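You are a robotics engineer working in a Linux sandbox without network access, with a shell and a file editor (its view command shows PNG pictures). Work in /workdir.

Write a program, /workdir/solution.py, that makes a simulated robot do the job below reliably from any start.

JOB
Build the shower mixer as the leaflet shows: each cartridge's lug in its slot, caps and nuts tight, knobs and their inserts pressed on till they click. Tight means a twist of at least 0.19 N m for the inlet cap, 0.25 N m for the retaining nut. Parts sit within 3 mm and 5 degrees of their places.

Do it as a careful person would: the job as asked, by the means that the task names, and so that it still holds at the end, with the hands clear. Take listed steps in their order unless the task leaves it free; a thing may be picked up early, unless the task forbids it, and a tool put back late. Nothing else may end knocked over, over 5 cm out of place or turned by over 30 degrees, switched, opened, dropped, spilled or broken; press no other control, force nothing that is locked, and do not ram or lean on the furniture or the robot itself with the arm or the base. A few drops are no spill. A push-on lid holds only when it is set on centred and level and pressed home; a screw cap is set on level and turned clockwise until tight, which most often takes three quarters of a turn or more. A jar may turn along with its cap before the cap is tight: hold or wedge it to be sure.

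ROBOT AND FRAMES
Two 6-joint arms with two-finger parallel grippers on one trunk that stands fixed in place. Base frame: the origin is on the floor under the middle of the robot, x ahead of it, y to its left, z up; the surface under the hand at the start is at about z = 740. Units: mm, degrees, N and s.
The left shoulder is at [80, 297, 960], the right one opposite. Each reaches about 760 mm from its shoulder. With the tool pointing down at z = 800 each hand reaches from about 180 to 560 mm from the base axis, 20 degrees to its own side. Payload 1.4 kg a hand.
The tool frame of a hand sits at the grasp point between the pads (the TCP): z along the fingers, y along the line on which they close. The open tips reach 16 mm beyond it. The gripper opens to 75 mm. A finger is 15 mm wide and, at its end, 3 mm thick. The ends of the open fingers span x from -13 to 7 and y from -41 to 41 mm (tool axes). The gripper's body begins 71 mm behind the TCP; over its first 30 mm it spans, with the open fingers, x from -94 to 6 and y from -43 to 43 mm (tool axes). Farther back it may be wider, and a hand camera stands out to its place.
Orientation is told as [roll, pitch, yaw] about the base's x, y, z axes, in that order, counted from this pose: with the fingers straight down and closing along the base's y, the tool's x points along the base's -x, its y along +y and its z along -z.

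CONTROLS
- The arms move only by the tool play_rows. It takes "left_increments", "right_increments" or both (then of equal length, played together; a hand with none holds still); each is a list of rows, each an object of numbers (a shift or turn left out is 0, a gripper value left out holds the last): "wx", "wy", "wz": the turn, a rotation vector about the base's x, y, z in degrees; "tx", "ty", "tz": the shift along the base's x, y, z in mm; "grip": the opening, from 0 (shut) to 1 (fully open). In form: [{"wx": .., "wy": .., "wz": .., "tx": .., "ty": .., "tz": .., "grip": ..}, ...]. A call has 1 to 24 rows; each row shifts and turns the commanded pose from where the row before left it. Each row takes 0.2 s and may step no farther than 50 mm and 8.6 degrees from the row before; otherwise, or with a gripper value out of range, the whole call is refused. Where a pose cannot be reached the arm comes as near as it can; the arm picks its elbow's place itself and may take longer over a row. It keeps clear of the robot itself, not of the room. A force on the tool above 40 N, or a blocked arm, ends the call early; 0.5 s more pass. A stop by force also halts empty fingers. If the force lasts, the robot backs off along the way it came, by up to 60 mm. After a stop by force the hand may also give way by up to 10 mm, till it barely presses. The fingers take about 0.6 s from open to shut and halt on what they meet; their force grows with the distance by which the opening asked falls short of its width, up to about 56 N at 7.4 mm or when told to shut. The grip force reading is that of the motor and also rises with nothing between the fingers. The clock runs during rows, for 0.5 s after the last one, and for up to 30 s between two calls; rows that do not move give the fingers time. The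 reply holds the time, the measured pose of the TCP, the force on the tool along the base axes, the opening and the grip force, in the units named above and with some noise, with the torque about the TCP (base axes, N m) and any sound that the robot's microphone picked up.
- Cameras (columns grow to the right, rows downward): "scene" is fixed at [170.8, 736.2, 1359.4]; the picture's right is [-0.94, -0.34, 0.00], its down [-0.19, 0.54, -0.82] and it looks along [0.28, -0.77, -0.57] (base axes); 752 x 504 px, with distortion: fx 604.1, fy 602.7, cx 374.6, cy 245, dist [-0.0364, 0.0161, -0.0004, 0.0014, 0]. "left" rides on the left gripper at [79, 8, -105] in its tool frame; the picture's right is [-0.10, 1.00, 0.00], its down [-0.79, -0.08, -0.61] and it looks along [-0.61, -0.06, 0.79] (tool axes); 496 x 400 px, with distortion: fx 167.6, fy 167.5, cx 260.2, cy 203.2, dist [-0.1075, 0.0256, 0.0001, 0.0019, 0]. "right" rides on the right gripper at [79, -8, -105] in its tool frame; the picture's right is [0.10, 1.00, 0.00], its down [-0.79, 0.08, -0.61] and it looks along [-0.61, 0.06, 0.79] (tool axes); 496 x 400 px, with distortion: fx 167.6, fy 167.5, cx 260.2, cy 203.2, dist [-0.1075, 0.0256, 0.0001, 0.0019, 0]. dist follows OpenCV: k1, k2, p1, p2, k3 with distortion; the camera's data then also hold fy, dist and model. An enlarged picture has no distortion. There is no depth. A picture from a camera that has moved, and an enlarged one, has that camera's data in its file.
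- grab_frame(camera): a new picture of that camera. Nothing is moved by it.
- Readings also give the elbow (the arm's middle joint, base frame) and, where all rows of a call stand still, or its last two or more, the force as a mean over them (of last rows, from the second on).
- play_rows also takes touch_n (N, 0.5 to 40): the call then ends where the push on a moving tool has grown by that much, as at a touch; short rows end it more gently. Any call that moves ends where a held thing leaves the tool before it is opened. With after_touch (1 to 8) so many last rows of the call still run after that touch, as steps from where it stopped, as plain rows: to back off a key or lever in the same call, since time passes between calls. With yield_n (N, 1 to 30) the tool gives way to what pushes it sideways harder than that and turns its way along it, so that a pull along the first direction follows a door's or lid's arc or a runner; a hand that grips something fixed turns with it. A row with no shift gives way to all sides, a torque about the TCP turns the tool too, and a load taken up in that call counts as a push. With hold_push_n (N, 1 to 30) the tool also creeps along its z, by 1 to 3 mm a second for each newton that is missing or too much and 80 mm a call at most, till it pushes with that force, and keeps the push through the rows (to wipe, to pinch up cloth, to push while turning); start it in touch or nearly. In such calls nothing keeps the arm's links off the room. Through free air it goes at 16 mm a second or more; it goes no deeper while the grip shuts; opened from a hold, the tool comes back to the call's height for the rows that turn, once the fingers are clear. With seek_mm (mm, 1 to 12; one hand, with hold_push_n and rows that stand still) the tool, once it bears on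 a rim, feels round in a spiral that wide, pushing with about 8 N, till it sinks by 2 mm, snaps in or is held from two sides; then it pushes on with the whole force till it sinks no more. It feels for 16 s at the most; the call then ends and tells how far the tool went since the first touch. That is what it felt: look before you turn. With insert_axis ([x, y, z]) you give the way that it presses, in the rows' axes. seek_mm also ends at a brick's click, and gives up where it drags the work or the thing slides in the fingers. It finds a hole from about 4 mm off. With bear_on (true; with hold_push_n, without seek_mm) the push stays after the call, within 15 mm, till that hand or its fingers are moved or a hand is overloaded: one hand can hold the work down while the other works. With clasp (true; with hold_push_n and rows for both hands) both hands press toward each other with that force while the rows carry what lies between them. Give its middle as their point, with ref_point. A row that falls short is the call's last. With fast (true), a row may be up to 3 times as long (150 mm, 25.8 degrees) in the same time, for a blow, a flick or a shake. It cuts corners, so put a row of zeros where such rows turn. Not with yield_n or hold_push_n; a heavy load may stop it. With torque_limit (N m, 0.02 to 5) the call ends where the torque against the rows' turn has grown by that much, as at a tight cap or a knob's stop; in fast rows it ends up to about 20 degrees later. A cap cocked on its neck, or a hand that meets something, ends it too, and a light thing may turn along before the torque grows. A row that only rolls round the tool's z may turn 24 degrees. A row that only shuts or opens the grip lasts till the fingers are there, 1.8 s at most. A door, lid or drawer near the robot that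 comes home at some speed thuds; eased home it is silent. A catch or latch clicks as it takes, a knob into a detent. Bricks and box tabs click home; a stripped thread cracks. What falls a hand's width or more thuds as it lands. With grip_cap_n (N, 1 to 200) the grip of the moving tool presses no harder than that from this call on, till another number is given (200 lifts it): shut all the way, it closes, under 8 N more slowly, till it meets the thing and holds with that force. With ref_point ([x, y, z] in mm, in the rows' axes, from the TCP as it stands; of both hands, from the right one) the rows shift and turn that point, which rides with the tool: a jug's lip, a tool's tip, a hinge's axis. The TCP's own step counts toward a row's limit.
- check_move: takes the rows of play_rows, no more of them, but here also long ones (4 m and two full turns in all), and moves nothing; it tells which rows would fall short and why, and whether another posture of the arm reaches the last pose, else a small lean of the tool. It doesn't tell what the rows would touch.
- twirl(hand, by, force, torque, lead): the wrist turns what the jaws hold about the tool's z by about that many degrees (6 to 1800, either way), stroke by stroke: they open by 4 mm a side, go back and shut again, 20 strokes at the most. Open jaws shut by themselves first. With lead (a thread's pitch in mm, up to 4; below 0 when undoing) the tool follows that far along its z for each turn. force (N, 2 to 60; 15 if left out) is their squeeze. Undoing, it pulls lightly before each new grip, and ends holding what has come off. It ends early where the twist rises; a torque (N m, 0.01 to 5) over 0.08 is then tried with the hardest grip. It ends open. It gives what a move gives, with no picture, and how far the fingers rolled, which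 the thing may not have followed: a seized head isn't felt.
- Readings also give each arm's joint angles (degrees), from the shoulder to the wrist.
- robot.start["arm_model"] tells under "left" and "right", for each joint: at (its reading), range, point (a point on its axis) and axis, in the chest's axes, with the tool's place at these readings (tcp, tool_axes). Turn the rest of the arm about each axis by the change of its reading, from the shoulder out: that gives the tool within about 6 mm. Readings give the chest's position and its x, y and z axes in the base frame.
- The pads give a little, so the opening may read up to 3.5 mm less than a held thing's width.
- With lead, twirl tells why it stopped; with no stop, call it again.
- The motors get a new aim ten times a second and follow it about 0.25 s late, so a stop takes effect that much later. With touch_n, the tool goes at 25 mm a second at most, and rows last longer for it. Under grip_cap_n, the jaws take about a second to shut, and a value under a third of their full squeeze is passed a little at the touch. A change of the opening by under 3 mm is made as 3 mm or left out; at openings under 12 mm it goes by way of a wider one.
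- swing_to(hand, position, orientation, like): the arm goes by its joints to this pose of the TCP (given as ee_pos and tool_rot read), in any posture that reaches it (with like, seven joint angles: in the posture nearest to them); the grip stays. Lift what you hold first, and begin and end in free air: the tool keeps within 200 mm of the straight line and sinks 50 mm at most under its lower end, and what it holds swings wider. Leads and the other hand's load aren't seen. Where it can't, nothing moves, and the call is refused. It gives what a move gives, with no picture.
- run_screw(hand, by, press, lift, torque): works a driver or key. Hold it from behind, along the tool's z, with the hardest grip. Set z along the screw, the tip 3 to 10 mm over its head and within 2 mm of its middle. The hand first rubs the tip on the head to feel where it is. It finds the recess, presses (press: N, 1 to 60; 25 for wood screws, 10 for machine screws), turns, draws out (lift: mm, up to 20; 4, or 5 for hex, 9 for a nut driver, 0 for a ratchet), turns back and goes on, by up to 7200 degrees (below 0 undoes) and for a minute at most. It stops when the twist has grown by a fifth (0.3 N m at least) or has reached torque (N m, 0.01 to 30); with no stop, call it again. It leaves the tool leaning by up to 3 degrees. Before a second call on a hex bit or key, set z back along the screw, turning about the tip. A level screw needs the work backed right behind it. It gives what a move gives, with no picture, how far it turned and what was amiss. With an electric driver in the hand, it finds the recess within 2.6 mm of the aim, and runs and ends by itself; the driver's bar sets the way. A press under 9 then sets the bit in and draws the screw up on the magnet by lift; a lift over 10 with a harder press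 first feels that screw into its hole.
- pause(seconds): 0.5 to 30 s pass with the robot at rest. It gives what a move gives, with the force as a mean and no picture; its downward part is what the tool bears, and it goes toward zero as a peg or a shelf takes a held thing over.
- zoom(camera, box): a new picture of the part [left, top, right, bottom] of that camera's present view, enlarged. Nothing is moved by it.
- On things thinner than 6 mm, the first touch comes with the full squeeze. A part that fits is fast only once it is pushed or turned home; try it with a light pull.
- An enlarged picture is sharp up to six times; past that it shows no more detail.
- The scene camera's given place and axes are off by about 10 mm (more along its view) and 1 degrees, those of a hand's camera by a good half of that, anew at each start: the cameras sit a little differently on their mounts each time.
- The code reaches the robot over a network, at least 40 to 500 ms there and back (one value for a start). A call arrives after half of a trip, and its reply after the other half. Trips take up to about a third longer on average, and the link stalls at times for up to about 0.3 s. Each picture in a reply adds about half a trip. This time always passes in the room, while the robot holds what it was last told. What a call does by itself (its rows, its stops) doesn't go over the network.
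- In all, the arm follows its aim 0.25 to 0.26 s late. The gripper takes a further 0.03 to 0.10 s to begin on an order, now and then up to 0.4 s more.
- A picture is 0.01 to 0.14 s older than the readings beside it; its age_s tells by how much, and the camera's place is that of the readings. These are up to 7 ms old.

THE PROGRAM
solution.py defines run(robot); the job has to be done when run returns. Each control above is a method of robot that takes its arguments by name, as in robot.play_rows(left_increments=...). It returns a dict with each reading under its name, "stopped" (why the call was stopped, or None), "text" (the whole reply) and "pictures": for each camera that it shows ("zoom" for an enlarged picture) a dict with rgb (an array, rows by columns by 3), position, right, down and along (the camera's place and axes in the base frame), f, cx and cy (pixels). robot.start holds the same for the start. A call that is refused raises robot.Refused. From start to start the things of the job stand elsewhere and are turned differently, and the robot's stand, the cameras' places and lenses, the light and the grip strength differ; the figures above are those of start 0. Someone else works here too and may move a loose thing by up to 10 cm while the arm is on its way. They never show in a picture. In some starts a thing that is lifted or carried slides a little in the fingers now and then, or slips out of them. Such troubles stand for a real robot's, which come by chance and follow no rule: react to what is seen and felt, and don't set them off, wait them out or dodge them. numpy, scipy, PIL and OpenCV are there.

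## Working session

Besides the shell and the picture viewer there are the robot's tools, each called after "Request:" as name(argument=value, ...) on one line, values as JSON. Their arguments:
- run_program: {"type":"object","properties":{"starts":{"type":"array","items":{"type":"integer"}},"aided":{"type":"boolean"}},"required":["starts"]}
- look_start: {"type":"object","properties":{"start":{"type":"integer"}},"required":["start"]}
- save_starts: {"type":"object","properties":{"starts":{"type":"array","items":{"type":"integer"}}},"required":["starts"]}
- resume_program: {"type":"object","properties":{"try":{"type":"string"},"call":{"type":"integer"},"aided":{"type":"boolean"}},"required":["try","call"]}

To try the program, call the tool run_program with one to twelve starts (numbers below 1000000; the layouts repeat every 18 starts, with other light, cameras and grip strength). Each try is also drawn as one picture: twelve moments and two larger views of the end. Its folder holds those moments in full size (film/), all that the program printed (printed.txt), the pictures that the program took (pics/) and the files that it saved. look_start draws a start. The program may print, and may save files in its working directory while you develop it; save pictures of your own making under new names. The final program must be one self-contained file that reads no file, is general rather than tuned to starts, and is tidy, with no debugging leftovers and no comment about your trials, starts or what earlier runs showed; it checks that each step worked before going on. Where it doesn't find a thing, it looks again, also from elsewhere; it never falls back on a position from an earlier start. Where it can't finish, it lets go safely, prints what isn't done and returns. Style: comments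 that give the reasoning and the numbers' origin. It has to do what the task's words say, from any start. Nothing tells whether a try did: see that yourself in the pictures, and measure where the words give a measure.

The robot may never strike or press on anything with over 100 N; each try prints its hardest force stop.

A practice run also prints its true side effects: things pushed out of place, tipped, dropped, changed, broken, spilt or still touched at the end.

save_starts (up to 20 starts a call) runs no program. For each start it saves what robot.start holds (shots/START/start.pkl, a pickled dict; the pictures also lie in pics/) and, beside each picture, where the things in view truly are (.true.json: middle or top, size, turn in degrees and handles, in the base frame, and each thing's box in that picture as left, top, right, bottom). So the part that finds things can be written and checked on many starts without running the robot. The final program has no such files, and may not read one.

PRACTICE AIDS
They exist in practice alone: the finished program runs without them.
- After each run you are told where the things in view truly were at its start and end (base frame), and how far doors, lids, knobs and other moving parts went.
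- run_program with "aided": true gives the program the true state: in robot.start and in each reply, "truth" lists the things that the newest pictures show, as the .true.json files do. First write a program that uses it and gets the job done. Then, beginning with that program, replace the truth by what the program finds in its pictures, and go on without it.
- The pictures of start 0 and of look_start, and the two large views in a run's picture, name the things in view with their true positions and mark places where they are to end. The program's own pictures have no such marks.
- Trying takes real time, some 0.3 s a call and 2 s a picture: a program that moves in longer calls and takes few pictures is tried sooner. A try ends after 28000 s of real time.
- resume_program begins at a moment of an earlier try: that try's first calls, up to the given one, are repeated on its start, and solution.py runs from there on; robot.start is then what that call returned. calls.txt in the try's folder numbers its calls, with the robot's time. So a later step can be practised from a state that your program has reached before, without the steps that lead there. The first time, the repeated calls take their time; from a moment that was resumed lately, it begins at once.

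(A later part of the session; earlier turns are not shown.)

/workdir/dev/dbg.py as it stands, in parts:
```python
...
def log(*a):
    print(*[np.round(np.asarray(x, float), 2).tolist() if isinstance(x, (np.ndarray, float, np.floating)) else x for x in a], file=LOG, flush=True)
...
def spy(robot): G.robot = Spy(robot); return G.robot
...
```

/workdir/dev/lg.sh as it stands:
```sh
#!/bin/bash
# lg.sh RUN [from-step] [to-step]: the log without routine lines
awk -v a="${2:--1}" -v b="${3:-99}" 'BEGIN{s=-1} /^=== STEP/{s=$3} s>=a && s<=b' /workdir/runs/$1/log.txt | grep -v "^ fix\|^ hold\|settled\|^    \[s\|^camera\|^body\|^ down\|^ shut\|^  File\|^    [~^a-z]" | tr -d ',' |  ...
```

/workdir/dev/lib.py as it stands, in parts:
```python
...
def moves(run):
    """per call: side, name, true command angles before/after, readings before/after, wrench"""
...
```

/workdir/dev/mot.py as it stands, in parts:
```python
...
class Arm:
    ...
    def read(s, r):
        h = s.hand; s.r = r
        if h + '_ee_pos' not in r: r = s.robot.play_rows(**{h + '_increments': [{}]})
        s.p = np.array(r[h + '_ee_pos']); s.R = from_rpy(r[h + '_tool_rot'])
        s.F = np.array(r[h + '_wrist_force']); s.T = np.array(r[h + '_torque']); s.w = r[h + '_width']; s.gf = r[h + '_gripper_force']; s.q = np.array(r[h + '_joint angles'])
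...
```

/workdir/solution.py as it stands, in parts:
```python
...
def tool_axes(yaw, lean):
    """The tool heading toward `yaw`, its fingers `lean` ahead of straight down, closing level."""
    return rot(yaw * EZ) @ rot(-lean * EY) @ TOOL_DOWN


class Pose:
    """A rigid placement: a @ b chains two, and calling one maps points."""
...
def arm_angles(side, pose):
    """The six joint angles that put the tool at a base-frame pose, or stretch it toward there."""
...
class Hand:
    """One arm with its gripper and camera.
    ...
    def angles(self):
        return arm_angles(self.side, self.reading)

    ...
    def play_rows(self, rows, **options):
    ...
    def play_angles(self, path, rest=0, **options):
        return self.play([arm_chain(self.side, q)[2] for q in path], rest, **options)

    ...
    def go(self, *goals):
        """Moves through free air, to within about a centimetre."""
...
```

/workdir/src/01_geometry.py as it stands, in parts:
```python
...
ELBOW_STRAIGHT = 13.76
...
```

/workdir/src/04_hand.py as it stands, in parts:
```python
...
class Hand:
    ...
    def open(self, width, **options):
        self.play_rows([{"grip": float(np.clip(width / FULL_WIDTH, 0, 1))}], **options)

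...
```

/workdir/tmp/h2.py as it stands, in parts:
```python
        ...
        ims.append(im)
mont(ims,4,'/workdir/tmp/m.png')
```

```bash
cd /workdir && for s in 2 3 5; do echo "--- $s"; dev/lg.sh 047_start$s 0 | grep "SET\|UNST\|TROUB\|STEP\|PICK\|SHIFT\|swept\|TEXT\|Err" | sed 's/ SET [a-z]* [a-z]*/ SET/; s/\(swept \[[^]]*\]\) \[[^]]*\].*/\1/' | cut -c1-125 | awk '/swept/{s=$0;next} /SET/{print s, $0;next} {print}'; dev/lg.sh 047_start$s 0 | grep " steered" | awk '{printf "%s ", $2}'; echo; done
```

```text
--- 2
=== STEP 0
PICK check valve [-223.32 131.4 -0.0] left 30 -14.13 -11.99 0.65
 swept [-0.33 0.57 50.31]  SET 0 [0.11 -0.22 -2.09] beyond -1.7 [-2.8 0.9 0.3] 0.36 T [570 133 50.0]/60.0/1
 swept [0.31 0.45 54.91]  SET 0 [0.78 -0.27 2.96] beyond 2.91 [-4.4 1.6 3.1] 0.96 T [571 133 54.0]/61.0/1
 swept [-0.0 1.75 54.97]  SET 0.8 [0.23 0.75 2.56] beyond 2.28 [-3.4 1.1 2.2] 0.85 T [571 134 54.0]/61.0/1
 swept [-0.01 0.01 55.38]  SET -0.8 [0.28 -0.6 2.78] beyond 2.5 [-3.0 1.1 3.4] 0.39 T [571 133 54.0]/60.0/1
 swept [-0.05 1.2 55.17]  SET 1.6 [0.3 0.83 2.78] beyond 2.5 [-3.6 0.1 2.3] 0.96 T [571 134 54.0]/61.0/2
 swept [0.53 -1.22 56.37]  SET -1.6 [0.66 -1.52 3.86] beyond 3.57 [-3.2 1.9 0.6] 1.69 T [571 132 55.0]/61.0/3
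 swept [-0.17 0.31 55.11]  SET 0 [0.2 -0.27 2.6] beyond 2.28 [-2.8 0.9 2.0] 0.97 T [571 133 54.0]/61.0/2
TROUBLE the check valve would not go into its place
=== STEP 5
PICK inlet cap [-204.19 -136.83 0.0] right 30 24.62 19.72 0.48
   TEXT 189 stopped in row 6 (right hand): the held thing left the tool; the commanded pose is now the measured one
TROUBLE the right arm was stopped on its way
1 3 10 2 2 2 4 2 1 5 1 1 4 3 3 11 2 1 0 3 1 0 1 1 5 
--- 3
=== STEP 0
PICK check valve [55.36 257.68 0.0] left 30 3.2 -15.83 0.87
 swept [1.54 0.23 54.39]  SET 0 [1.25 0.4 1.47] beyond 1.9 [-1.2 0.4 2.5] 0.46 T [571 134 54.0]/24.0/0
 swept [1.47 0.22 51.45]  SET 0 [1.21 0.49 -1.5] beyond -0.69 [-1.5 0.4 -0.1] 1.01 T [571 134 51.0]/24.0/1
 swept [2.19 1.06 55.83]  SET 0.8 [2.16 1.2 3.18] beyond 3.84 [-2.0 0.5 2.9] 2.2 T [572 135 55.0]/24.0/2
 swept [1.6 -1.08 55.13]  SET -0.8 [1.31 -0.53 2.1] beyond 2.47 [-2.9 0.8 1.9] 1.36 T [571 133 54.0]/24.0/2
 swept [1.69 1.38 54.96]  SET 1.6 [1.37 1.08 2.13] beyond 2.53 [-1.7 0.1 1.2] 0.99 T [571 135 54.0]/24.0/1
 swept [0.97 -0.37 53.89]  SET -1.6 [0.82 -0.11 1.01] beyond 1.29 [-1.4 -0.2 1.3] 0.92 T [571 134 53.0]/24.0/1
 swept [0.73 0.31 53.16]  SET 0 [0.54 0.32 0.04] beyond 0.32 [-1.6 -0.2 0.1] 1.43 T [571 134 52.0]/24.0/2
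TROUBLE the check valve would not go into its place
=== STEP 5
PICK inlet cap [-205.14 -240.02 0.0] right 30 16.82 25.38 0.37
 swept [-0.02 -0.61 54.53]  SET 0 [-0.01 -0.38 0.98] beyond 0.8 [-3.3 -0.8 3.1] 0.78 T [570 -54 54.0]/-82.0/0
 swept [10.67 -0.1 58.28]  SET 0 [10.82 -0.17 3.91] beyond 9.09 [0.6 0.9 0.5] 2.91 T [579 -50 56.0]/-82.0/2
 swept [0.07 0.34 54.88]  SET 0.8 [0.05 -0.3 1.06] beyond 0.89 [-3.4 -1.0 1.9] 0.6 T [570 -54 54.0]/-83.0/0
 swept [11.21 -0.47 58.4]  SET -0.8 [11.38 -0.63 3.94] beyond 9.61 [-0.3 -0.4 -0.9] 1.54 T [581 -49 56.0]/-83.0/2
   UNSTEERED [0.8 -0.24 0.02] 0.88
 swept [-1.33 -0.13 55.09]  SET 1.6 [-1.18 -0.47 1.47] beyond 0.47 [-1.3 -0.6 1.4] 1.39 T [570 -54 54.0]/-84.0/0
 swept [-0.2 0.07 54.65]  SET -1.6 [-0.02 -0.37 1.15] beyond 0.89 [-1.3 0.1 1.4] 0.81 T [570 -54 54.0]/-85.0/0
 swept [-0.23 0.01 54.41]  SET 0 [-0.28 -0.33 1.18] beyond 0.76 [-2.7 -2.4 0.9] 1.04 T [570 -54 54.0]/-85.0/0
TROUBLE the inlet cap would not go into its place
2 1 7 2 0 3 3 0 9 0 6 3 3 4 3 2 0 13 0 2 0 2 3 3 12 1 5 10 5 0 3 0 2 2 2 1 14 5 2 15 1 2 0 3 
--- 5
=== STEP 0
PICK check valve [-58.88 255.36 -0.0] left 30 -19.57 -22.83 0.87
PICK check valve [-22.28 183.19 -0.0] left 30 -25.8 -22.83 0.88
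 swept [-0.66 0.61 51.66]  SET 0 [-0.08 0.55 -1.31] beyond -1.15 [-3.3 1.8 0.8] 0.83 T [571 34 50.0]/-3.0/1
 swept [-0.55 0.05 52.38]  SET 0 [-0.39 0.52 -1.04] beyond -1.09 [-0.8 0.0 2.5] 0.58 T [571 34 50.0]/-3.0/1
 swept [0.28 -1.39 56.32]  SET 0.8 [0.41 -0.3 2.82] beyond 2.62 [-2.8 2.7 2.7] 0.39 T [571 33 54.0]/-3.0/0
   UNSTEERED [-1.57 1.2 -1.84] 1.02
 swept [-0.05 -0.92 55.79]  SET -0.8 [0.13 -0.15 2.88] beyond 2.5 [-2.5 1.0 5.1] 1.46 T [571 33 54.0]/-3.0/1
   UNSTEERED [-1.51 1.15 -2.43] 1.19
TROUBLE the left arm does not get where it is sent
=== STEP 5
PICK inlet cap [68.72 -61.85 0.0] right 35 0.13 19.37 1.88
 swept [3.86 -0.19 56.94]  SET 0 [3.37 -0.19 2.51] beyond 3.79 [-1.2 0.0 0.1] 0.39 T [572 -153 56.0]/-108.0/0
 swept [2.01 0.26 56.88]  SET 0 [1.41 -0.12 2.7] beyond 3.05 [-1.4 -0.4 1.5] 0.33 T [571 -154 55.0]/-108.0/2
 swept [5.81 0.24 58.55]  SET 0.8 [5.78 0.78 4.24] beyond 6.42 [-1.5 -0.2 2.4] 1.06 T [576 -151 56.0]/-108.0/3
 swept [-1.02 -0.07 57.49]  SET -0.8 [-1.13 -0.27 3.6] beyond 2.64 [-3.4 -1.0 3.0] 1.07 T [570 -154 55.0]/-107.0/3
 swept [6.71 0.71 58.67]  SET 1.6 [6.77 1.47 4.8] beyond 7.33 [-2.6 1.1 1.9] 1.41 T [578 -149 55.0]/-107.0/4
 swept [8.26 -2.99 59.78]  SET -1.6 [8.42 -3.14 5.51] beyond 8.7 [-0.8 0.0 -0.9] 1.34 T [580 -153 57.0]/-108.0/4
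 swept [-1.22 -0.38 55.49]  SET 0 [-1.67 -0.37 1.78] beyond 0.76 [-2.4 -1.1 4.8] 1.09 T [570 -154 54.0]/-107.0/0
TROUBLE the inlet cap would not go into its place
1 2 3 3 0 6 1 0 3 7 8 6 2 0 5 2 2 1 4 0 2 0 2 4 3 2 0 2 3 8 2 4 4 3 5 2 1 3 
```

```bash
cd /workdir && grep -n "UNST" -B3 -A2 runs/047_start5/log.txt | grep -v "\[s\|fix" | cut -c1-140; python3 - <<'EOF'
exec(open('/workdir/dev/lib.py').read())
ms=moves('047_start5'); runs=[]
for m in ms:
    if 'steer' in m['names']:
        if runs and runs[-1][-1]['n']==m['n']-1: runs[-1].append(m)
        else: runs.append([m])
print([(r[0]['n'],len(r),int(r[0]['q1'][2]-ELBOW_STRAIGHT)) for r in runs if len(r)>10])
f=lambda v:' '.join('%5.2f'%x for x in v)
for r in [r for r in runs if len(r)>=16][-1:]:
    for m in r: print(m['n'],'dc',f((m['c1']-m['c0'])[:5]),'|dq',f((m['q1']-m['q0'])[:5]),'|d',f((m['c1']-m['q1'])[:5]), m['r'][m['side']+'_ee_pos'])
EOF
```

```text
81- swept [0.28, -1.39, 56.32] [0.22, 1.44, 0.41, -1.96, -0.4, -0.06] T [571, 33, 54.0]/-3.0/0
83- SET check valve 0.8 [0.41, -0.3, 2.82] beyond 2.62 [-2.8, 2.7, 2.7] 0.39 T [571, 33, 54.0]/-3.0/0
84:   UNSTEERED [-1.57, 1.2, -1.84] 1.02
86- hold 0.71 0.72 [-0.02, -0.01, 0.01, 0.0, -0.0, -0.0] 14.6
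--
100- hold 0.72 0.72 [-0.06, 0.01, 0.1, 0.01, -0.0, -0.0] 14.6
102- hover [-0.03, -2.63, 0.0] 4.99 0.36
103:   UNSTEERED [-1.51, 1.15, -2.43] 1.19
104-TROUBLE the left arm does not get where it is sent
105- hold 0.72 0.71 [-0.33, 0.06, 0.37, 0.01, -0.01, -0.01] 14.9
[(131, 16, 41), (160, 16, 41)]
160 dc -0.26 -0.67  0.29  0.22  0.55 |dq -0.08  0.03 -0.14  0.23  0.18 |d  0.09 -0.57  1.71 -1.13  0.27 [566.5, 32.6, 825.2]
161 dc -0.18 -0.14 -0.24 -0.16  0.65 |dq -0.17 -0.19  0.35 -0.43  0.51 |d  0.09 -0.53  1.12 -0.87  0.42 [566.8, 32.2, 825.6]
162 dc -0.17 -0.17  0.17 -0.34  0.61 |dq -0.07  0.10 -0.20  0.16  0.73 |d -0.01 -0.80  1.48 -1.37  0.30 [567.5, 33.4, 825.6]
163 dc -0.10  0.02 -0.08  0.00  0.18 |dq  0.00 -0.01 -0.01  0.02  0.00 |d -0.11 -0.77  1.41 -1.38  0.48 [567.5, 33.4, 825.7]
164 dc -0.03  0.00 -0.03  0.01  0.18 |dq  0.01  0.03 -0.04  0.01 -0.00 |d -0.15 -0.81  1.42 -1.37  0.66 [567.6, 33.4, 825.6]
165 dc -0.01  0.02 -0.04  0.01  0.17 |dq -0.03 -0.04  0.14 -0.77  0.47 |d -0.13 -0.75  1.24 -0.60  0.35 [570.3, 33.2, 826.3]
166 dc  0.78 -1.10  1.35  0.12 -2.83 |dq  0.32 -0.38  1.34  0.09 -1.80 |d  0.33 -1.47  1.25 -0.56 -0.67 [564.2, 34.3, 821.9]
167 dc  0.18  0.50 -1.14 -0.57  0.35 |dq  0.20 -0.04 -1.10  0.32 -0.09 |d  0.31 -0.93  1.20 -1.46 -0.23 [568.6, 33.9, 828.1]
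168 dc -0.33  1.01  0.98  0.08  0.04 |dq -0.03  0.00  1.21 -0.61  0.02 |d  0.01  0.07  0.98 -0.78 -0.21 [565.5, 35.3, 822.0]
169 dc -0.12 -1.64 -0.90 -0.40  0.03 |dq  0.05 -0.09 -0.43 -0.00 -0.18 |d -0.15 -1.48  0.51 -1.17  0.00 [567.5, 34.2, 825.3]
170 dc -0.00  0.53  0.34 -0.12  0.28 |dq  0.00 -0.08  0.04 -0.26  0.07 |d -0.16 -0.86  0.81 -1.04  0.22 [568.5, 33.9, 826.2]
171 dc  0.00  0.10  0.13  0.39 -0.27 |dq -0.08 -0.03  0.04  0.08 -0.02 |d -0.08 -0.73  0.90 -0.73 -0.04 [567.7, 33.4, 826.1]
172 dc -0.05  0.01  0.07  0.23  0.47 |dq -0.06 -0.03  0.04  0.10  0.17 |d -0.08 -0.70  0.93 -0.60  0.26 [567.2, 33.6, 826.0]
173 dc -0.06 -0.01  0.04 -0.52  0.34 |dq -0.02 -0.02 -0.06 -0.02  0.02 |d -0.12 -0.68  1.03 -1.10  0.58 [567.5, 33.3, 826.6]
174 dc -0.03 -0.02 -0.03 -0.17  0.37 |dq -0.06  0.05 -0.26  0.15  0.53 |d -0.09 -0.75  1.26 -1.42  0.41 [568.4, 33.9, 827.4]
175 dc -0.05  0.03  0.52  0.06 -0.32 |dq -0.03  0.08 -0.49  0.30 -0.08 |d -0.11 -0.81  2.27 -1.66  0.17 [569.0, 33.0, 829.0]
```

```bash
cd /workdir && cat > tmp/f3.py <<'EOF'
exec(open('/workdir/dev/lib.py').read())
im=np.full((900,1500,3),255,np.uint8)
import itertools
cols=[(255,0,0),(0,150,0),(0,0,255),(0,160,200),(200,0,200),(0,0,0),(120,120,0)]
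for ci,run in enumerate(['046_start0','046_start3','046_start4','046_start5','047_start2','047_start3','047_start5']):
    ms=moves(run); runs=[]
    for m in ms:
        if 'steer' in m['names']:
            if runs and m['n']-runs[-1][-1]['n']<=2: runs[-1].append(m)
            else: runs.append([m])
    for r in runs:
        if len(r)<8: continue
        d=np.array([m['c1']-m['q1'] for m in r]); mid=(d.max(0)+d.min(0))/2
        for m in r:
            for j in range(5):
                x=(m['c1']-m['q0']-mid)[j]; y=(m['q1']-m['q0'])[j]
                ox,oy=250+500*(j%3),225+450*(j//3)
                if abs(x)<2.4 and abs(y)<2.2: cv2.circle(im,(int(ox+100*x),int(oy-100*y)),2,cols[ci],-1)
for j in range(5):
    ox,oy=250+500*(j%3),225+450*(j//3)
    for k in (-2,-1,0,1,2): cv2.line(im,(ox+100*k,oy-210),(ox+100*k,oy+210),(200,200,200),1); cv2.line(im,(ox-240,oy+100*k),(ox+240,oy+100*k),(200,200,200),1)
    cv2.putText(im,'J%d'%(j+1),(ox-230,oy-180),0,1,(0,0,0),2)
cv2.imwrite('/workdir/tmp/m.png',im)
EOF
python3 tmp/f3.py
```

```text
(no output)
```

View /workdir/tmp/m.png

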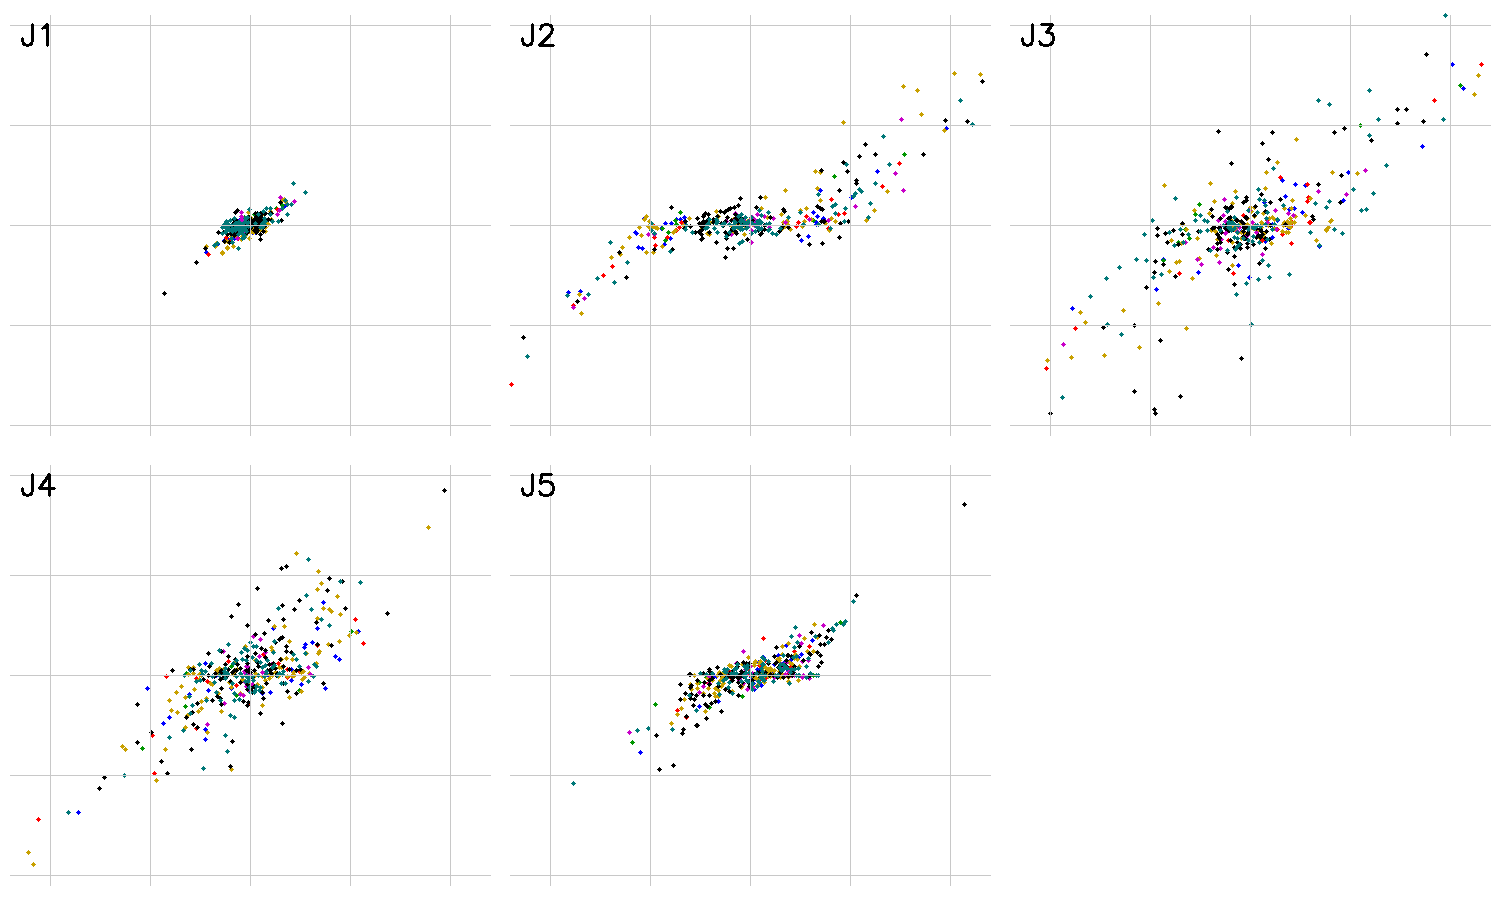

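```bash
cd /workdir && cat > dev/exp_ik.py <<'EOF'

def dev_run(robot):
    robot = spy(robot); hand = Hand(robot, 'left')
    f = lambda v: ' '.join('%5.2f' % x for x in v)
    hand.go(Pose((400, 250, 260), tool_axes(0, 30)))
    goal = Pose((575, 140, 200), tool_axes(-15, 30)); hand.go(goal)
    log('bend', hand.angles[2] - ELBOW_STRAIGHT)
    E = np.eye(6)
    joints = lambda: np.array(hand.reply['left_joint angles'])[[0, 1, 3, 4, 5, 6]]
    for joint, step in ((3, 0.3), (2, 0.3)):
        for name, tail in (('plain', [0 * E[0]]), ('rest8', [0 * E[0]] * 8), ('J1', [E[0] * .1 * s for s in (1, -1, 1, -1, 1, -1, 0, 0)]),
                           ('J6', [E[5] * s for s in (1, -1, 1, -1, 1, -1, 0, 0)])):
            c = arm_angles('left', hand.command); j0 = joints(); out = []
            for k in [1] * 7 + [-1] * 10 + [1] * 3:
                c = c + k * step * E[joint]
                hand.play_angles([c] + [c + t for t in tail]); out.append(joints() - j0)
            log('J%d' % (joint + 1), name)
            for i in (1, 2, 3): log('   J%d' % (i + 1), ' '.join('%4.1f' % o[i] for o in out))
EOF
cat src/0*.py dev/dbg.py dev/exp_ik.py > solution.py
```

```text
(no output)
```

Request:
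run_program(starts=[5], aided=true)

```text
start 5: the program ran to its end; ended at 342 s after 162 calls; force stops 0; side effects: none; picture: runs/048_start5/film.png
truly, at the start (base frame, mm): check valve middle [512.0, 193.0, 748.0], turned 2.0 degrees; inlet filter middle [416.0, -331.0, 747.0], turned 8.0 degrees; check valve middle [547.0, 122.0, 748.0], turned -6.0 degrees; inlet filter middle [331.0, -43.0, 747.0], turned 118.0 degrees; thermostatic cartridge middle [482.0, 48.0, 780.0], turned -83.0 degrees; trim sleeve middle [687.0, 232.0, 761.0], turned 107.0 degrees; diverter cartridge middle [362.0, -207.0, 774.0], turned -5.0 degrees; trim sleeve middle [524.0, -334.0, 761.0], turned 15.0 degrees; temperature stop ring middle [407.0, 207.0, 745.0], turned -89.0 degrees; face plate middle [441.0, -131.0, 744.0], turned -85.0 degrees; inlet cap middle [643.0, -52.0, 750.0], turned 114.0 degrees; inlet cap middle [638.0, -122.0, 750.0], turned -128.0 degrees; retaining nut middle [612.0, 100.0, 746.0], turned 157.0 degrees; temperature knob middle [475.0, 126.0, 756.0], turned -43.0 degrees; knob insert middle [614.0, 192.0, 748.0], turned 120.0 degrees; retaining nut middle [629.0, -267.0, 746.0], turned 112.0 degrees
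truly, at the end (base frame, mm): check valve middle [512.0, 193.0, 748.0], turned 2.0 degrees; inlet filter middle [416.0, -331.0, 747.0], turned 8.0 degrees; check valve middle [547.0, 122.0, 748.0], turned -6.0 degrees; inlet filter middle [331.0, -43.0, 747.0], turned 118.0 degrees; thermostatic cartridge middle [482.0, 48.0, 780.0], turned -83.0 degrees; trim sleeve middle [687.0, 232.0, 761.0], turned 107.0 degrees; diverter cartridge middle [362.0, -207.0, 774.0], turned -5.0 degrees; trim sleeve middle [524.0, -334.0, 761.0], turned 15.0 degrees; temperature stop ring middle [407.0, 207.0, 745.0], turned -89.0 degrees; face plate middle [441.0, -131.0, 744.0], turned -85.0 degrees; inlet cap middle [643.0, -52.0, 750.0], turned 114.0 degrees; retaining nut middle [612.0, 100.0, 746.0], turned 157.0 degrees; temperature knob middle [475.0, 126.0, 756.0], turned -43.0 degrees; knob insert middle [614.0, 192.0, 748.0], turned 120.0 degrees; retaining nut middle [629.0, -267.0, 746.0], turned 112.0 degrees; flow knob middle [353.0, -329.0, 753.0], turned -69.0 degrees
```

```bash
cd /workdir && cat runs/048_start5/log.txt
```

```text
bend 38.88
J4 plain
   J2  0.0  0.4  0.4  0.4  0.4  0.4  0.4  0.4  0.4  0.5  0.5  0.6  0.7  0.6  0.7  0.7  0.6  0.6  0.6  0.7
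   J3  0.0 -0.7 -0.7 -0.3 -0.3 -0.3  0.3 -0.1 -0.1 -0.6 -0.7 -0.5 -0.7 -0.4 -0.4 -0.4 -0.4 -0.2 -0.1  0.1
   J4  0.0  1.1  1.1  1.1  1.3  1.4  1.7  1.7  1.7  1.7  1.5  1.1  1.1 -0.2 -0.2 -0.2 -1.0 -0.6 -0.7 -0.1
J4 rest8
   J2 -0.1 -0.1  0.0 -0.1  0.0 -0.1 -0.1  0.0 -0.1  0.0  0.0  0.0  0.0  0.0  0.0  0.0  0.0  0.0  0.0 -0.1
   J3  0.0  0.2 -0.3 -0.3 -0.4 -0.1  0.3 -0.1 -0.2 -0.4 -0.4 -0.2 -0.2 -0.3 -0.3 -0.3 -0.3 -0.2  0.3  0.5
   J4  0.1  0.0  1.2  1.2  1.7  1.6  2.0  2.1  1.5  1.6  1.6  1.0  0.5  0.5  0.2 -0.2 -0.5 -0.8 -0.9 -0.8
J4 J1
   J2  0.1  0.1  0.1  0.1  0.1  0.1  0.1  0.1  0.1  0.1  0.1  0.1  0.2  0.2  0.3  0.2  0.3  0.2  0.2  0.2
   J3 -0.6 -1.1 -0.5 -0.1 -0.1  0.0 -1.4 -1.3 -1.0 -1.0 -1.3 -0.7 -1.4 -1.4 -1.8 -1.3 -1.3 -0.7 -0.7 -0.8
   J4  1.0  1.5  1.4  1.5  1.7  1.7  3.4  3.2  2.5  2.5  2.4  1.4  1.5  1.2  1.2  0.6  0.4  0.2  0.3  0.5
J4 J6
   J2  0.0  0.1  0.1  0.1  0.1  0.1  0.1  0.1  0.1  0.1  0.1  0.1  0.1  0.1  0.1  0.1  0.1  0.1  0.0  0.0
   J3 -0.4 -0.4 -0.3  0.2  0.2  0.2 -0.7 -0.2  0.3  0.7  0.4  0.4  0.2  0.0  0.1  0.1 -0.1  0.2  0.8  0.6
   J4  0.7  1.1  1.4  1.6  1.7  2.1  2.8  2.0  1.4  0.9  1.0  0.7  0.5  0.3  0.1 -0.3 -0.2 -0.7 -0.5 -0.1
J3 plain
   J2  0.0  0.0  0.0  0.0  0.0  0.0  0.0  0.0  0.0  0.1  0.0  0.0  0.0  0.0  0.0  0.0  0.0  0.0  0.0  0.0
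   J3  0.1  0.9  0.8  0.8  1.1  2.2  1.9  1.7  0.6  0.4  0.1  0.2  0.0 -0.1 -0.6 -0.6 -0.6 -0.6 -0.6 -0.5
   J4  0.1 -0.2  0.3  0.2  0.0 -0.3  0.3  0.3  0.5  0.7  0.7  0.3  0.5  0.4  0.1  0.1  0.1  0.0  0.3  0.2
J3 rest8
   J2  0.0  0.0 -0.1 -0.1 -0.1 -0.1 -0.1 -0.1 -0.1 -0.1 -0.1 -0.1 -0.1 -0.1 -0.1 -0.1 -0.1 -0.1 -0.1 -0.1
   J3  1.1  1.2  1.6  1.6  1.6  2.2  2.3  2.2  2.0  1.2  1.2  0.8  0.4 -0.1 -0.2 -0.7 -1.0  0.1  0.1  0.5
   J4 -0.4  0.0 -0.2  0.2  0.1 -0.1 -0.1 -0.2  0.2  0.4  0.3  0.5  0.6  0.6  0.4  0.4  0.1 -0.4 -0.3 -0.4
J3 J1
   J2  0.0  0.0  0.0  0.0  0.0  0.0  0.0  0.1  0.1  0.1  0.1  0.1  0.1  0.1  0.1  0.1  0.1  0.1  0.1  0.1
   J3  0.1  0.0  0.7  1.4  1.5  1.7  1.6  0.5  0.8  0.3  0.2 -0.5 -0.9 -0.9 -1.4 -0.5 -1.5 -0.9 -0.4  0.3
   J4  0.0  0.7  0.3  0.1  0.1  0.0  0.4  0.8  0.7  0.9  0.4  0.8  0.8  0.8  0.9  0.1  0.6  0.3  0.1  0.0
J3 J6
   J2  0.0  0.0  0.0  0.0  0.0  0.0  0.0  0.0  0.0  0.0  0.0  0.0 -0.1  0.0  0.0  0.0 -0.1 -0.1 -0.1 -0.1
   J3 -0.7 -0.3 -0.3  0.2  0.3  1.2  1.5  0.8  0.5  0.5  0.1  0.0 -0.2 -0.8 -0.9 -1.5 -1.6 -0.5 -0.3  0.1
   J4  0.7  0.3  0.6  0.7  0.7  0.6  0.2  0.6  0.7  0.6  0.5  0.4  0.2  0.6  0.5  0.7  0.5  0.0 -0.1 -0.1
```

```bash
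cd /workdir && cat > dev/exp_ik.py <<'EOF'

def dev_run(robot):
    robot = spy(robot); hand = Hand(robot, 'left')
    hand.go(Pose((400, 250, 260), tool_axes(0, 30)))
    goal = Pose((580, 300, 200), tool_axes(0, 30)); hand.go(goal)
    log('bend', hand.angles[2] - ELBOW_STRAIGHT)
    joints = lambda: np.array(hand.reply['left_joint angles'])[[0, 1, 3, 4, 5, 6]]
    def test(name, rowsets):
        j0 = joints(); out = []
        for rows in rowsets: hand.play_rows(rows + [{}]); out.append(joints() - j0)
        log(name, 'bend', hand.angles[2] - ELBOW_STRAIGHT)
        for i in (1, 2, 3): log('   J%d' % (i + 1), ' '.join('%4.1f' % o[i] for o in out))
    test('still', [[{}]] * 8)
    test('tx .25', [[{'tx': .25}]] * 24)
    test('tx -.25', [[{'tx': -.25}]] * 24)
    test('wy .1', [[{'wy': .1}]] * 24)
    test('wy -.1', [[{'wy': -.1}]] * 24)
    test('ty wiggle', [[{'ty': 1.}], [{'ty': -1.}]] * 8)
    test('ty wiggle 5', [[{'ty': 5.}], [{'ty': -5.}]] * 8)
    log(hand.reply['text'])
EOF
cat src/0*.py dev/dbg.py dev/exp_ik.py > solution.py
```

```text
(no output)
```

Request:
run_program(starts=[5], aided=true)

```text
start 5: the program ran to its end; ended at 148 s after 138 calls; force stops 0; side effects: none; picture: runs/049_start5/film.png
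truly, at the start (base frame, mm): check valve middle [512.0, 193.0, 748.0], turned 2.0 degrees; inlet filter middle [416.0, -331.0, 747.0], turned 8.0 degrees; check valve middle [547.0, 122.0, 748.0], turned -6.0 degrees; inlet filter middle [331.0, -43.0, 747.0], turned 118.0 degrees; thermostatic cartridge middle [482.0, 48.0, 780.0], turned -83.0 degrees; trim sleeve middle [687.0, 232.0, 761.0], turned 107.0 degrees; diverter cartridge middle [362.0, -207.0, 774.0], turned -5.0 degrees; trim sleeve middle [524.0, -334.0, 761.0], turned 15.0 degrees; temperature stop ring middle [407.0, 207.0, 745.0], turned -89.0 degrees; face plate middle [441.0, -131.0, 744.0], turned -85.0 degrees; inlet cap middle [643.0, -52.0, 750.0], turned 114.0 degrees; inlet cap middle [638.0, -122.0, 750.0], turned -128.0 degrees; retaining nut middle [612.0, 100.0, 746.0], turned 157.0 degrees; temperature knob middle [475.0, 126.0, 756.0], turned -43.0 degrees; knob insert middle [614.0, 192.0, 748.0], turned 120.0 degrees; retaining nut middle [629.0, -267.0, 746.0], turned 112.0 degrees
truly, at the end (base frame, mm): check valve middle [512.0, 193.0, 748.0], turned 2.0 degrees; inlet filter middle [416.0, -331.0, 747.0], turned 8.0 degrees; check valve middle [547.0, 122.0, 748.0], turned -6.0 degrees; inlet filter middle [331.0, -43.0, 747.0], turned 118.0 degrees; thermostatic cartridge middle [482.0, 48.0, 780.0], turned -83.0 degrees; trim sleeve middle [687.0, 232.0, 761.0], turned 107.0 degrees; diverter cartridge middle [362.0, -207.0, 774.0], turned -5.0 degrees; trim sleeve middle [524.0, -334.0, 761.0], turned 15.0 degrees; temperature stop ring middle [407.0, 207.0, 745.0], turned -89.0 degrees; face plate middle [441.0, -131.0, 744.0], turned -85.0 degrees; inlet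 cap middle [643.0, -52.0, 750.0], turned 114.0 degrees; inlet cap middle [638.0, -122.0, 750.0], turned -128.0 degrees; retaining nut middle [612.0, 100.0, 746.0], turned 157.0 degrees; temperature knob middle [475.0, 126.0, 756.0], turned -43.0 degrees; knob insert middle [614.0, 192.0, 748.0], turned 120.0 degrees; retaining nut middle [629.0, -267.0, 746.0], turned 112.0 degrees
```

```bash
cd /workdir && cut -c1-200 runs/049_start5/log.txt | head -50
```

```text
bend 49.73
still bend 49.49
   J2  0.0  0.1  0.1  0.1  0.1  0.1  0.1  0.1
   J3  0.0  0.0  0.0  0.0  0.0  0.0 -0.1 -0.1
   J4  0.0  0.0  0.0  0.1  0.1  0.1  0.1  0.1
tx .25 bend 47.11
   J2  0.3  0.4  0.5  0.5  0.5  0.5  0.5  0.5  0.7  0.7  0.7  0.9  0.9  1.0  1.0  1.3  1.3  1.3  1.3  1.3  1.3  1.4  1.4  1.4
   J3 -0.4 -0.8 -0.8 -0.8 -0.9 -0.9 -0.9 -0.9 -1.2 -1.2 -1.2 -1.5 -1.5 -1.8 -1.8 -2.2 -2.2 -2.2 -2.2 -2.3 -2.3 -2.5 -2.5 -2.5
   J4  0.3  0.6  0.6  0.6  0.7  0.7  0.7  0.7  0.9  0.9  0.9  1.1  1.1  1.3  1.3  1.6  1.6  1.6  1.6  1.6  1.6  1.8  1.8  1.8
tx -.25 bend 48.08
   J2  0.0  0.0  0.0  0.0  0.0  0.0  0.0  0.0  0.0  0.0  0.0  0.0  0.0  0.0  0.0  0.0 -0.1 -0.1 -0.1 -0.2 -0.2 -0.2 -0.2 -0.4
   J3  0.0  0.0  0.0  0.0  0.0  0.0  0.0  0.0  0.0  0.0  0.0  0.0  0.0  0.0  0.1  0.1  0.4  0.4  0.5  0.7  0.7  0.7  0.7  1.0
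   J4  0.0  0.0  0.0  0.0  0.0  0.0  0.0  0.0  0.0  0.0  0.0  0.0  0.0  0.0 -0.1 -0.1 -0.7 -0.8 -0.8 -1.1 -1.1 -1.1 -1.1 -1.3
wy .1 bend 44.25
   J2  0.0  0.0  0.0  0.0  0.0  0.0  0.0  0.7  0.7  0.7  0.7  0.7  1.3  1.3  1.3  1.3  1.6  1.9  1.9  1.9  1.9  2.1  2.1  2.2
   J3  0.0  0.0  0.0  0.0  0.0  0.0  0.0 -1.2 -1.2 -1.2 -1.2 -1.2 -2.3 -2.3 -2.3 -2.3 -3.0 -3.4 -3.4 -3.4 -3.4 -3.9 -3.9 -3.9
   J4 -0.1 -0.1 -0.1 -0.1 -0.1 -0.1 -0.1  1.0  1.0  1.0  1.1  1.1  2.0  2.0  2.0  2.0  2.6  2.9  2.9  2.9  2.9  3.4  3.4  3.4
wy -.1 bend 48.8
   J2  0.0  0.0  0.0  0.0  0.0  0.0  0.0  0.0 -0.4 -0.4 -0.4 -0.4 -0.9 -0.9 -0.9 -1.1 -1.1 -1.6 -1.6 -1.6 -1.6 -1.7 -2.4 -2.4
   J3  0.0  0.0 -0.1 -0.1 -0.1 -0.1 -0.1 -0.1  0.5  0.6  0.6  0.6  1.5  1.5  1.5  2.0  2.0  2.9  3.0  3.0  3.0  3.2  4.4  4.4
   J4  0.0  0.0  0.1  0.1  0.1  0.0  0.0  0.0 -0.6 -0.6 -0.6 -0.6 -1.4 -1.4 -1.4 -1.8 -1.8 -2.7 -2.7 -2.7 -2.8 -2.9 -4.0 -4.0
ty wiggle bend 48.8
   J2  0.0  0.0 -0.1  0.0 -0.1 -0.1 -0.1 -0.1 -0.1 -0.1 -0.1 -0.1 -0.1 -0.1 -0.1 -0.1
   J3  0.0  0.2  0.2  0.2  0.2  0.2  0.2  0.2  0.2  0.2  0.2  0.2  0.2  0.2  0.2  0.2
   J4 -0.1 -0.2 -0.2 -0.2 -0.2 -0.2 -0.2 -0.2 -0.2 -0.2 -0.2 -0.2 -0.2 -0.2 -0.2 -0.2
ty wiggle 5 bend 49.03
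   J2  0.1  0.1  0.1  0.0  0.0  0.0  0.0  0.0  0.0  0.0  0.0  0.0  0.0  0.0  0.0  0.0
   J3  0.0  0.0  0.0  0.0  0.0  0.0  0.0  0.0  0.1  0.1  0.1  0.1  0.1  0.1  0.1  0.1
   J4  0.0  0.0  0.0  0.0  0.0  0.0  0.0 -0.1 -0.1 -0.1 -0.1 -0.1 -0.1 -0.1 -0.1 -0.1
time_s: 147.9
left_ee_pos: [574.9, 281.5, 949.9]
left_tool_rot: [-2.9, -29.3, 0.1]
left_wrist_force: [-1.8, -2.6, 3.7]
left_torque: [0.11, 0.03, 0.11]
left_width: 74.6
left_gripper_force: 0.0
left_joint angles: [1.3, 38.5, 0.0, 62.1, 50.1, 87.8, 1.2]
left_elbow: [244.0, 296.1, 1167.1]
right_ee_pos: [271.7, -449.9, 980.1]
right_tool_rot: [-0.6, -0.2, -0.1]
right_wrist_force: [-0.2, 0.1, 0.3]
right_torque: [0.02, 0.02, 0.02]
right_width: 74.9
right_gripper_force: 0.0
right_joint angles: [-30.1, 4.8, 0.0, 99.5, 75.2, 90.4, -30.0]
right_elbow: [96.0, -321.1, 1223.0]
left joints allow a turn about the tool's z of: [120.0, -120.0]
chest position: [-0.3, -0.3, 960.0]
chest axes: [[1.0, 0.0, 0.0001], [0.0, 1.0, 0.0001], [-0.0001, -0.0001, 1.0]]
```

```bash
cd /workdir && cat > dev/exp_ik.py <<'EOF'

def dev_run(robot):
    robot = spy(robot); hand = Hand(robot, 'left')
    hand.go(Pose((400, 250, 260), tool_axes(0, 30)))
    goal = Pose((580, 300, 200), tool_axes(0, 30)); hand.go(goal)
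    hand.play_angles([hand.angles], rest=3)
    joints = lambda: np.array(hand.reply['left_joint angles'])[[0, 1, 3, 4, 5, 6]]
    def test(name, steps):
        j0 = joints(); out = []; F = []
        for s in steps:
            if isinstance(s, dict): hand.play_rows([s] + [{}] * 10)
            else: hand.play_angles([arm_angles('left', hand.command) + s], rest=10)
            out.append(joints() - j0); F.append(hand.reply['left_mean force'] + hand.reply['left_torque'])
        log(name, 'bend', hand.angles[2] - ELBOW_STRAIGHT)
        for i in (1, 2, 3): log('   J%d' % (i + 1), ' '.join('%5.1f' % o[i] for o in out))
        for i in (0, 2, 4): log('   F%d' % i, ' '.join('%5.2f' % o[i] for o in F))
    tri = [0] + [1] * 6 + [-1] * 12 + [1] * 6
    test('tx .15', [{'tx': .15 * k} for k in tri])
    test('wy .07', [{'wy': .07 * k} for k in tri])
    test('tz .3', [{'tz': .3 * k} for k in tri])
    test('J4 .08', [np.eye(6)[3] * .08 * k for k in tri])
    test('J2 .05', [np.eye(6)[1] * .05 * k for k in tri])
EOF
cat src/0*.py dev/dbg.py dev/exp_ik.py > solution.py
```

```text
(no output)
```

Request:
run_program(starts=[5], aided=true)

```text
start 5: the program ran to its end; ended at 363 s after 128 calls; force stops 0; side effects: none; picture: runs/050_start5/film.png
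truly, at the start (base frame, mm): check valve middle [512.0, 193.0, 748.0], turned 2.0 degrees; inlet filter middle [416.0, -331.0, 747.0], turned 8.0 degrees; check valve middle [547.0, 122.0, 748.0], turned -6.0 degrees; inlet filter middle [331.0, -43.0, 747.0], turned 118.0 degrees; thermostatic cartridge middle [482.0, 48.0, 780.0], turned -83.0 degrees; trim sleeve middle [687.0, 232.0, 761.0], turned 107.0 degrees; diverter cartridge middle [362.0, -207.0, 774.0], turned -5.0 degrees; trim sleeve middle [524.0, -334.0, 761.0], turned 15.0 degrees; temperature stop ring middle [407.0, 207.0, 745.0], turned -89.0 degrees; face plate middle [441.0, -131.0, 744.0], turned -85.0 degrees; inlet cap middle [643.0, -52.0, 750.0], turned 114.0 degrees; inlet cap middle [638.0, -122.0, 750.0], turned -128.0 degrees; retaining nut middle [612.0, 100.0, 746.0], turned 157.0 degrees; temperature knob middle [475.0, 126.0, 756.0], turned -43.0 degrees; knob insert middle [614.0, 192.0, 748.0], turned 120.0 degrees; retaining nut middle [629.0, -267.0, 746.0], turned 112.0 degrees
truly, at the end (base frame, mm): check valve middle [512.0, 193.0, 748.0], turned 2.0 degrees; inlet filter middle [416.0, -331.0, 747.0], turned 8.0 degrees; check valve middle [547.0, 122.0, 748.0], turned -6.0 degrees; inlet filter middle [331.0, -43.0, 747.0], turned 118.0 degrees; thermostatic cartridge middle [482.0, 48.0, 780.0], turned -83.0 degrees; trim sleeve middle [687.0, 232.0, 761.0], turned 107.0 degrees; diverter cartridge middle [362.0, -207.0, 774.0], turned -5.0 degrees; trim sleeve middle [524.0, -334.0, 761.0], turned 15.0 degrees; temperature stop ring middle [407.0, 207.0, 745.0], turned -89.0 degrees; face plate middle [441.0, -131.0, 744.0], turned -85.0 degrees; inlet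 cap middle [643.0, -52.0, 750.0], turned 114.0 degrees; inlet cap middle [638.0, -122.0, 750.0], turned -128.0 degrees; retaining nut middle [612.0, 100.0, 746.0], turned 157.0 degrees; temperature knob middle [475.0, 126.0, 756.0], turned -43.0 degrees; knob insert middle [614.0, 192.0, 748.0], turned 120.0 degrees; retaining nut middle [629.0, -267.0, 746.0], turned 112.0 degrees
```

```bash
cd /workdir && cut -c1-200 runs/050_start5/log.txt | head -50
```

```text
tx .15 bend 49.26
   J2   0.0   0.0   0.0   0.0   0.0   0.0   0.0   0.1   0.1   0.1   0.1   0.1   0.1   0.1   0.1   0.1   0.1   0.0   0.0   0.0   0.0   0.0   0.0   0.0   0.0
   J3   0.0   0.0   0.0   0.0   0.0   0.0   0.0   0.0  -0.1  -0.1  -0.1  -0.1  -0.1  -0.1  -0.1   0.0   0.0   0.0   0.0   0.0   0.0   0.0   0.0   0.0   0.0
   J4   0.0   0.0   0.0   0.0   0.0   0.0   0.0   0.1   0.1   0.1   0.1   0.1   0.1   0.1   0.1   0.1   0.1   0.1   0.1   0.0   0.0   0.0   0.0   0.0   0.0
   F0 -2.49 -2.63 -2.61 -2.76 -2.65 -2.50 -3.95 -4.77 -4.47 -2.31 -2.39 -3.33 -3.32 -1.96 -1.95 -2.15 -2.55 -1.52 -1.76 -1.82 -1.81 -1.93 -3.04 -3.05 -3.21
   F2  2.26  2.55  2.62  2.72  2.63  2.70  1.89  1.54  1.30  3.10  3.03  2.64  2.93  3.31  3.16  3.28  2.77  3.18  3.03  2.86  3.12  3.12  2.14  2.30  2.39
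   F4  0.03  0.04  0.04  0.06  0.01  0.07 -0.01  0.02 -0.05  0.04  0.07 -0.01  0.05  0.12  0.06  0.08  0.02  0.05  0.07  0.07  0.10  0.07  0.04  0.04  0.04
wy .07 bend 49.95
   J2   0.0   0.0   0.0   0.0   0.0   0.0   0.0   0.0   0.0   0.0   0.0   0.0   0.0   0.0   0.0   0.0   0.0   0.0  -0.1  -0.2  -0.2  -0.2  -0.2  -0.4  -0.4
   J3   0.0   0.0   0.0   0.0   0.0   0.0   0.0   0.0   0.0   0.1   0.1   0.1   0.1   0.1   0.1   0.1   0.1   0.1   0.1   0.5   0.5   0.5   0.5   0.8   0.8
   J4   0.0   0.0   0.0   0.0   0.0   0.0   0.0   0.0   0.0   0.0   0.0   0.0  -0.1  -0.1   0.0  -0.1  -0.1  -0.1  -0.1  -0.5  -0.5  -0.5  -0.5  -0.8  -0.8
   F0 -3.27 -1.43 -1.50 -1.60 -3.38 -2.02 -1.87 -2.22 -1.98 -1.13 -2.99 -2.44 -1.58 -2.87 -4.21 -1.88 -1.83 -1.79 -1.48 -1.39 -1.47 -1.27 -2.38 -1.02 -0.96
   F2  2.50  3.63  3.46  3.47  2.35  2.92  2.84  2.94  2.89  3.63  2.32  2.99  3.26  2.81  1.61  3.42  3.91  3.73  3.71  4.46  3.99  3.89  3.13  4.45  4.25
   F4  0.00  0.05  0.08  0.08  0.01  0.07  0.09  0.07  0.06  0.05  0.02  0.05  0.08  0.02  0.04  0.04  0.06  0.09  0.09  0.10  0.11  0.08  0.05  0.04  0.07
tz .3 bend 49.93
   J2   0.0   0.0   0.0   0.0   0.0   0.0   0.0   0.1   0.1   0.1   0.1   0.1   0.1   0.1   0.1   0.1   0.1   0.1   0.1   0.1   0.1   0.1   0.1   0.1   0.1
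   J3   0.1   0.1   0.1   0.0   0.0   0.0   0.0   0.0   0.0   0.0   0.0   0.0   0.0   0.0   0.0   0.0   0.0   0.0   0.0   0.0   0.0   0.0   0.0   0.0   0.0
   J4  -0.1  -0.1  -0.1   0.0   0.0   0.0   0.0   0.0   0.0   0.0   0.0   0.0   0.0   0.0   0.0   0.0   0.0   0.0   0.0   0.0   0.0   0.0   0.0   0.0   0.0
   F0 -1.23 -2.24 -3.67 -3.77 -3.57 -3.67 -3.73 -3.77 -1.97 -2.27 -2.31 -2.35 -3.10 -2.72 -2.85 -2.27 -2.71 -2.70 -2.92 -2.93 -2.73 -2.58 -3.56 -3.47 -2.37
   F2  4.24  3.05  2.32  1.45  1.78  1.94  1.21  1.22  2.43  2.44  3.10  3.05  2.51  3.08  2.97  3.03  2.98  2.98  2.99  3.19  2.94  3.05  1.98  2.26  2.87
   F4  0.08  0.06  0.06 -0.03 -0.02 -0.04  0.01  0.02  0.06  0.03  0.06  0.04  0.02  0.07  0.02  0.04  0.02  0.06  0.04  0.03  0.00  0.07  0.02 -0.02  0.05
J4 .08 bend 49.84
   J2   0.0   0.0   0.0   0.0   0.1   0.1   0.1   0.1   0.1   0.1   0.4   0.4   0.4   0.4   0.4   0.4   0.4   0.4   0.4   0.4   0.3   0.3   0.3   0.2   0.1
   J3   0.0   0.0   0.0   0.0  -0.2  -0.3  -0.3  -0.3  -0.3  -0.3  -0.8  -0.8  -0.8  -0.8  -0.8  -0.8  -0.8  -0.8  -0.8  -0.8  -0.8  -0.7  -0.6  -0.5  -0.3
   J4   0.0   0.0   0.0   0.0   0.2   0.2   0.2   0.2   0.3   0.3   0.7   0.7   0.7   0.7   0.7   0.7   0.7   0.7   0.7   0.7   0.6   0.6   0.5   0.4   0.1
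   F0 -2.43 -2.26 -3.10 -3.08 -3.90 -3.37 -2.66 -2.51 -3.86 -3.63 -4.18 -3.93 -3.09 -2.87 -1.71 -1.85 -2.48 -2.63 -2.54 -2.54 -1.44 -1.37 -0.95 -1.09 -0.86
   F2  2.69  2.87  2.26  2.21  1.55  1.83  2.31  2.38  1.18  1.23  1.00  0.88  1.87  2.72  3.43  3.42  2.59  2.68  2.69  2.61  3.30  3.27  4.18  4.58  4.46
   F4  0.05  0.10  0.01  0.01  0.02 -0.02 -0.03  0.02 -0.01 -0.03 -0.03 -0.03 -0.02  0.04  0.04  0.05  0.01  0.04  0.02  0.02  0.02  0.05  0.06  0.08  0.07
J2 .05 bend 50.31
   J2   0.0  -0.2  -0.1   0.0   0.0   0.0   0.0   0.0   0.0   0.0   0.1   0.1   0.1   0.1   0.1   0.1   0.2   0.3   0.3   0.3   0.2   0.2   0.0  -0.1  -0.1
   J3   0.1   0.4   0.2   0.2   0.2   0.2   0.2   0.1   0.1   0.0   0.0   0.0  -0.1  -0.1  -0.1  -0.2  -0.2  -0.5  -0.5  -0.4  -0.4  -0.4   0.0   0.3   0.3
   J4   0.0  -0.3  -0.1  -0.1  -0.1  -0.1  -0.1  -0.1   0.0   0.0   0.0   0.1   0.1   0.1   0.2   0.2   0.3   0.4   0.4   0.4   0.3   0.3   0.0  -0.3  -0.3
   F0 -1.14 -0.92 -4.00 -3.83 -3.59 -3.50 -3.79 -3.38 -4.15 -4.09 -3.92 -3.13 -3.49 -4.14 -4.04 -3.96 -4.03 -1.51 -0.77 -1.03 -1.23 -1.23 -1.01 -3.03 -2.50
   F2  3.88  4.12  1.05  1.31  1.69  2.51  2.81  2.20  1.20  1.22  0.42  0.64  1.10  0.67  0.89  0.18  0.26  2.80  3.36  3.34  3.97  3.89  4.36  3.02  2.61
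   F4  0.05  0.04  0.00 -0.05  0.00  0.00 -0.01  0.01  0.00  0.00 -0.03 -0.04  0.03 -0.03 -0.02 -0.02 -0.03  0.09  0.06  0.09  0.07  0.07  0.08  0.04  0.01
```

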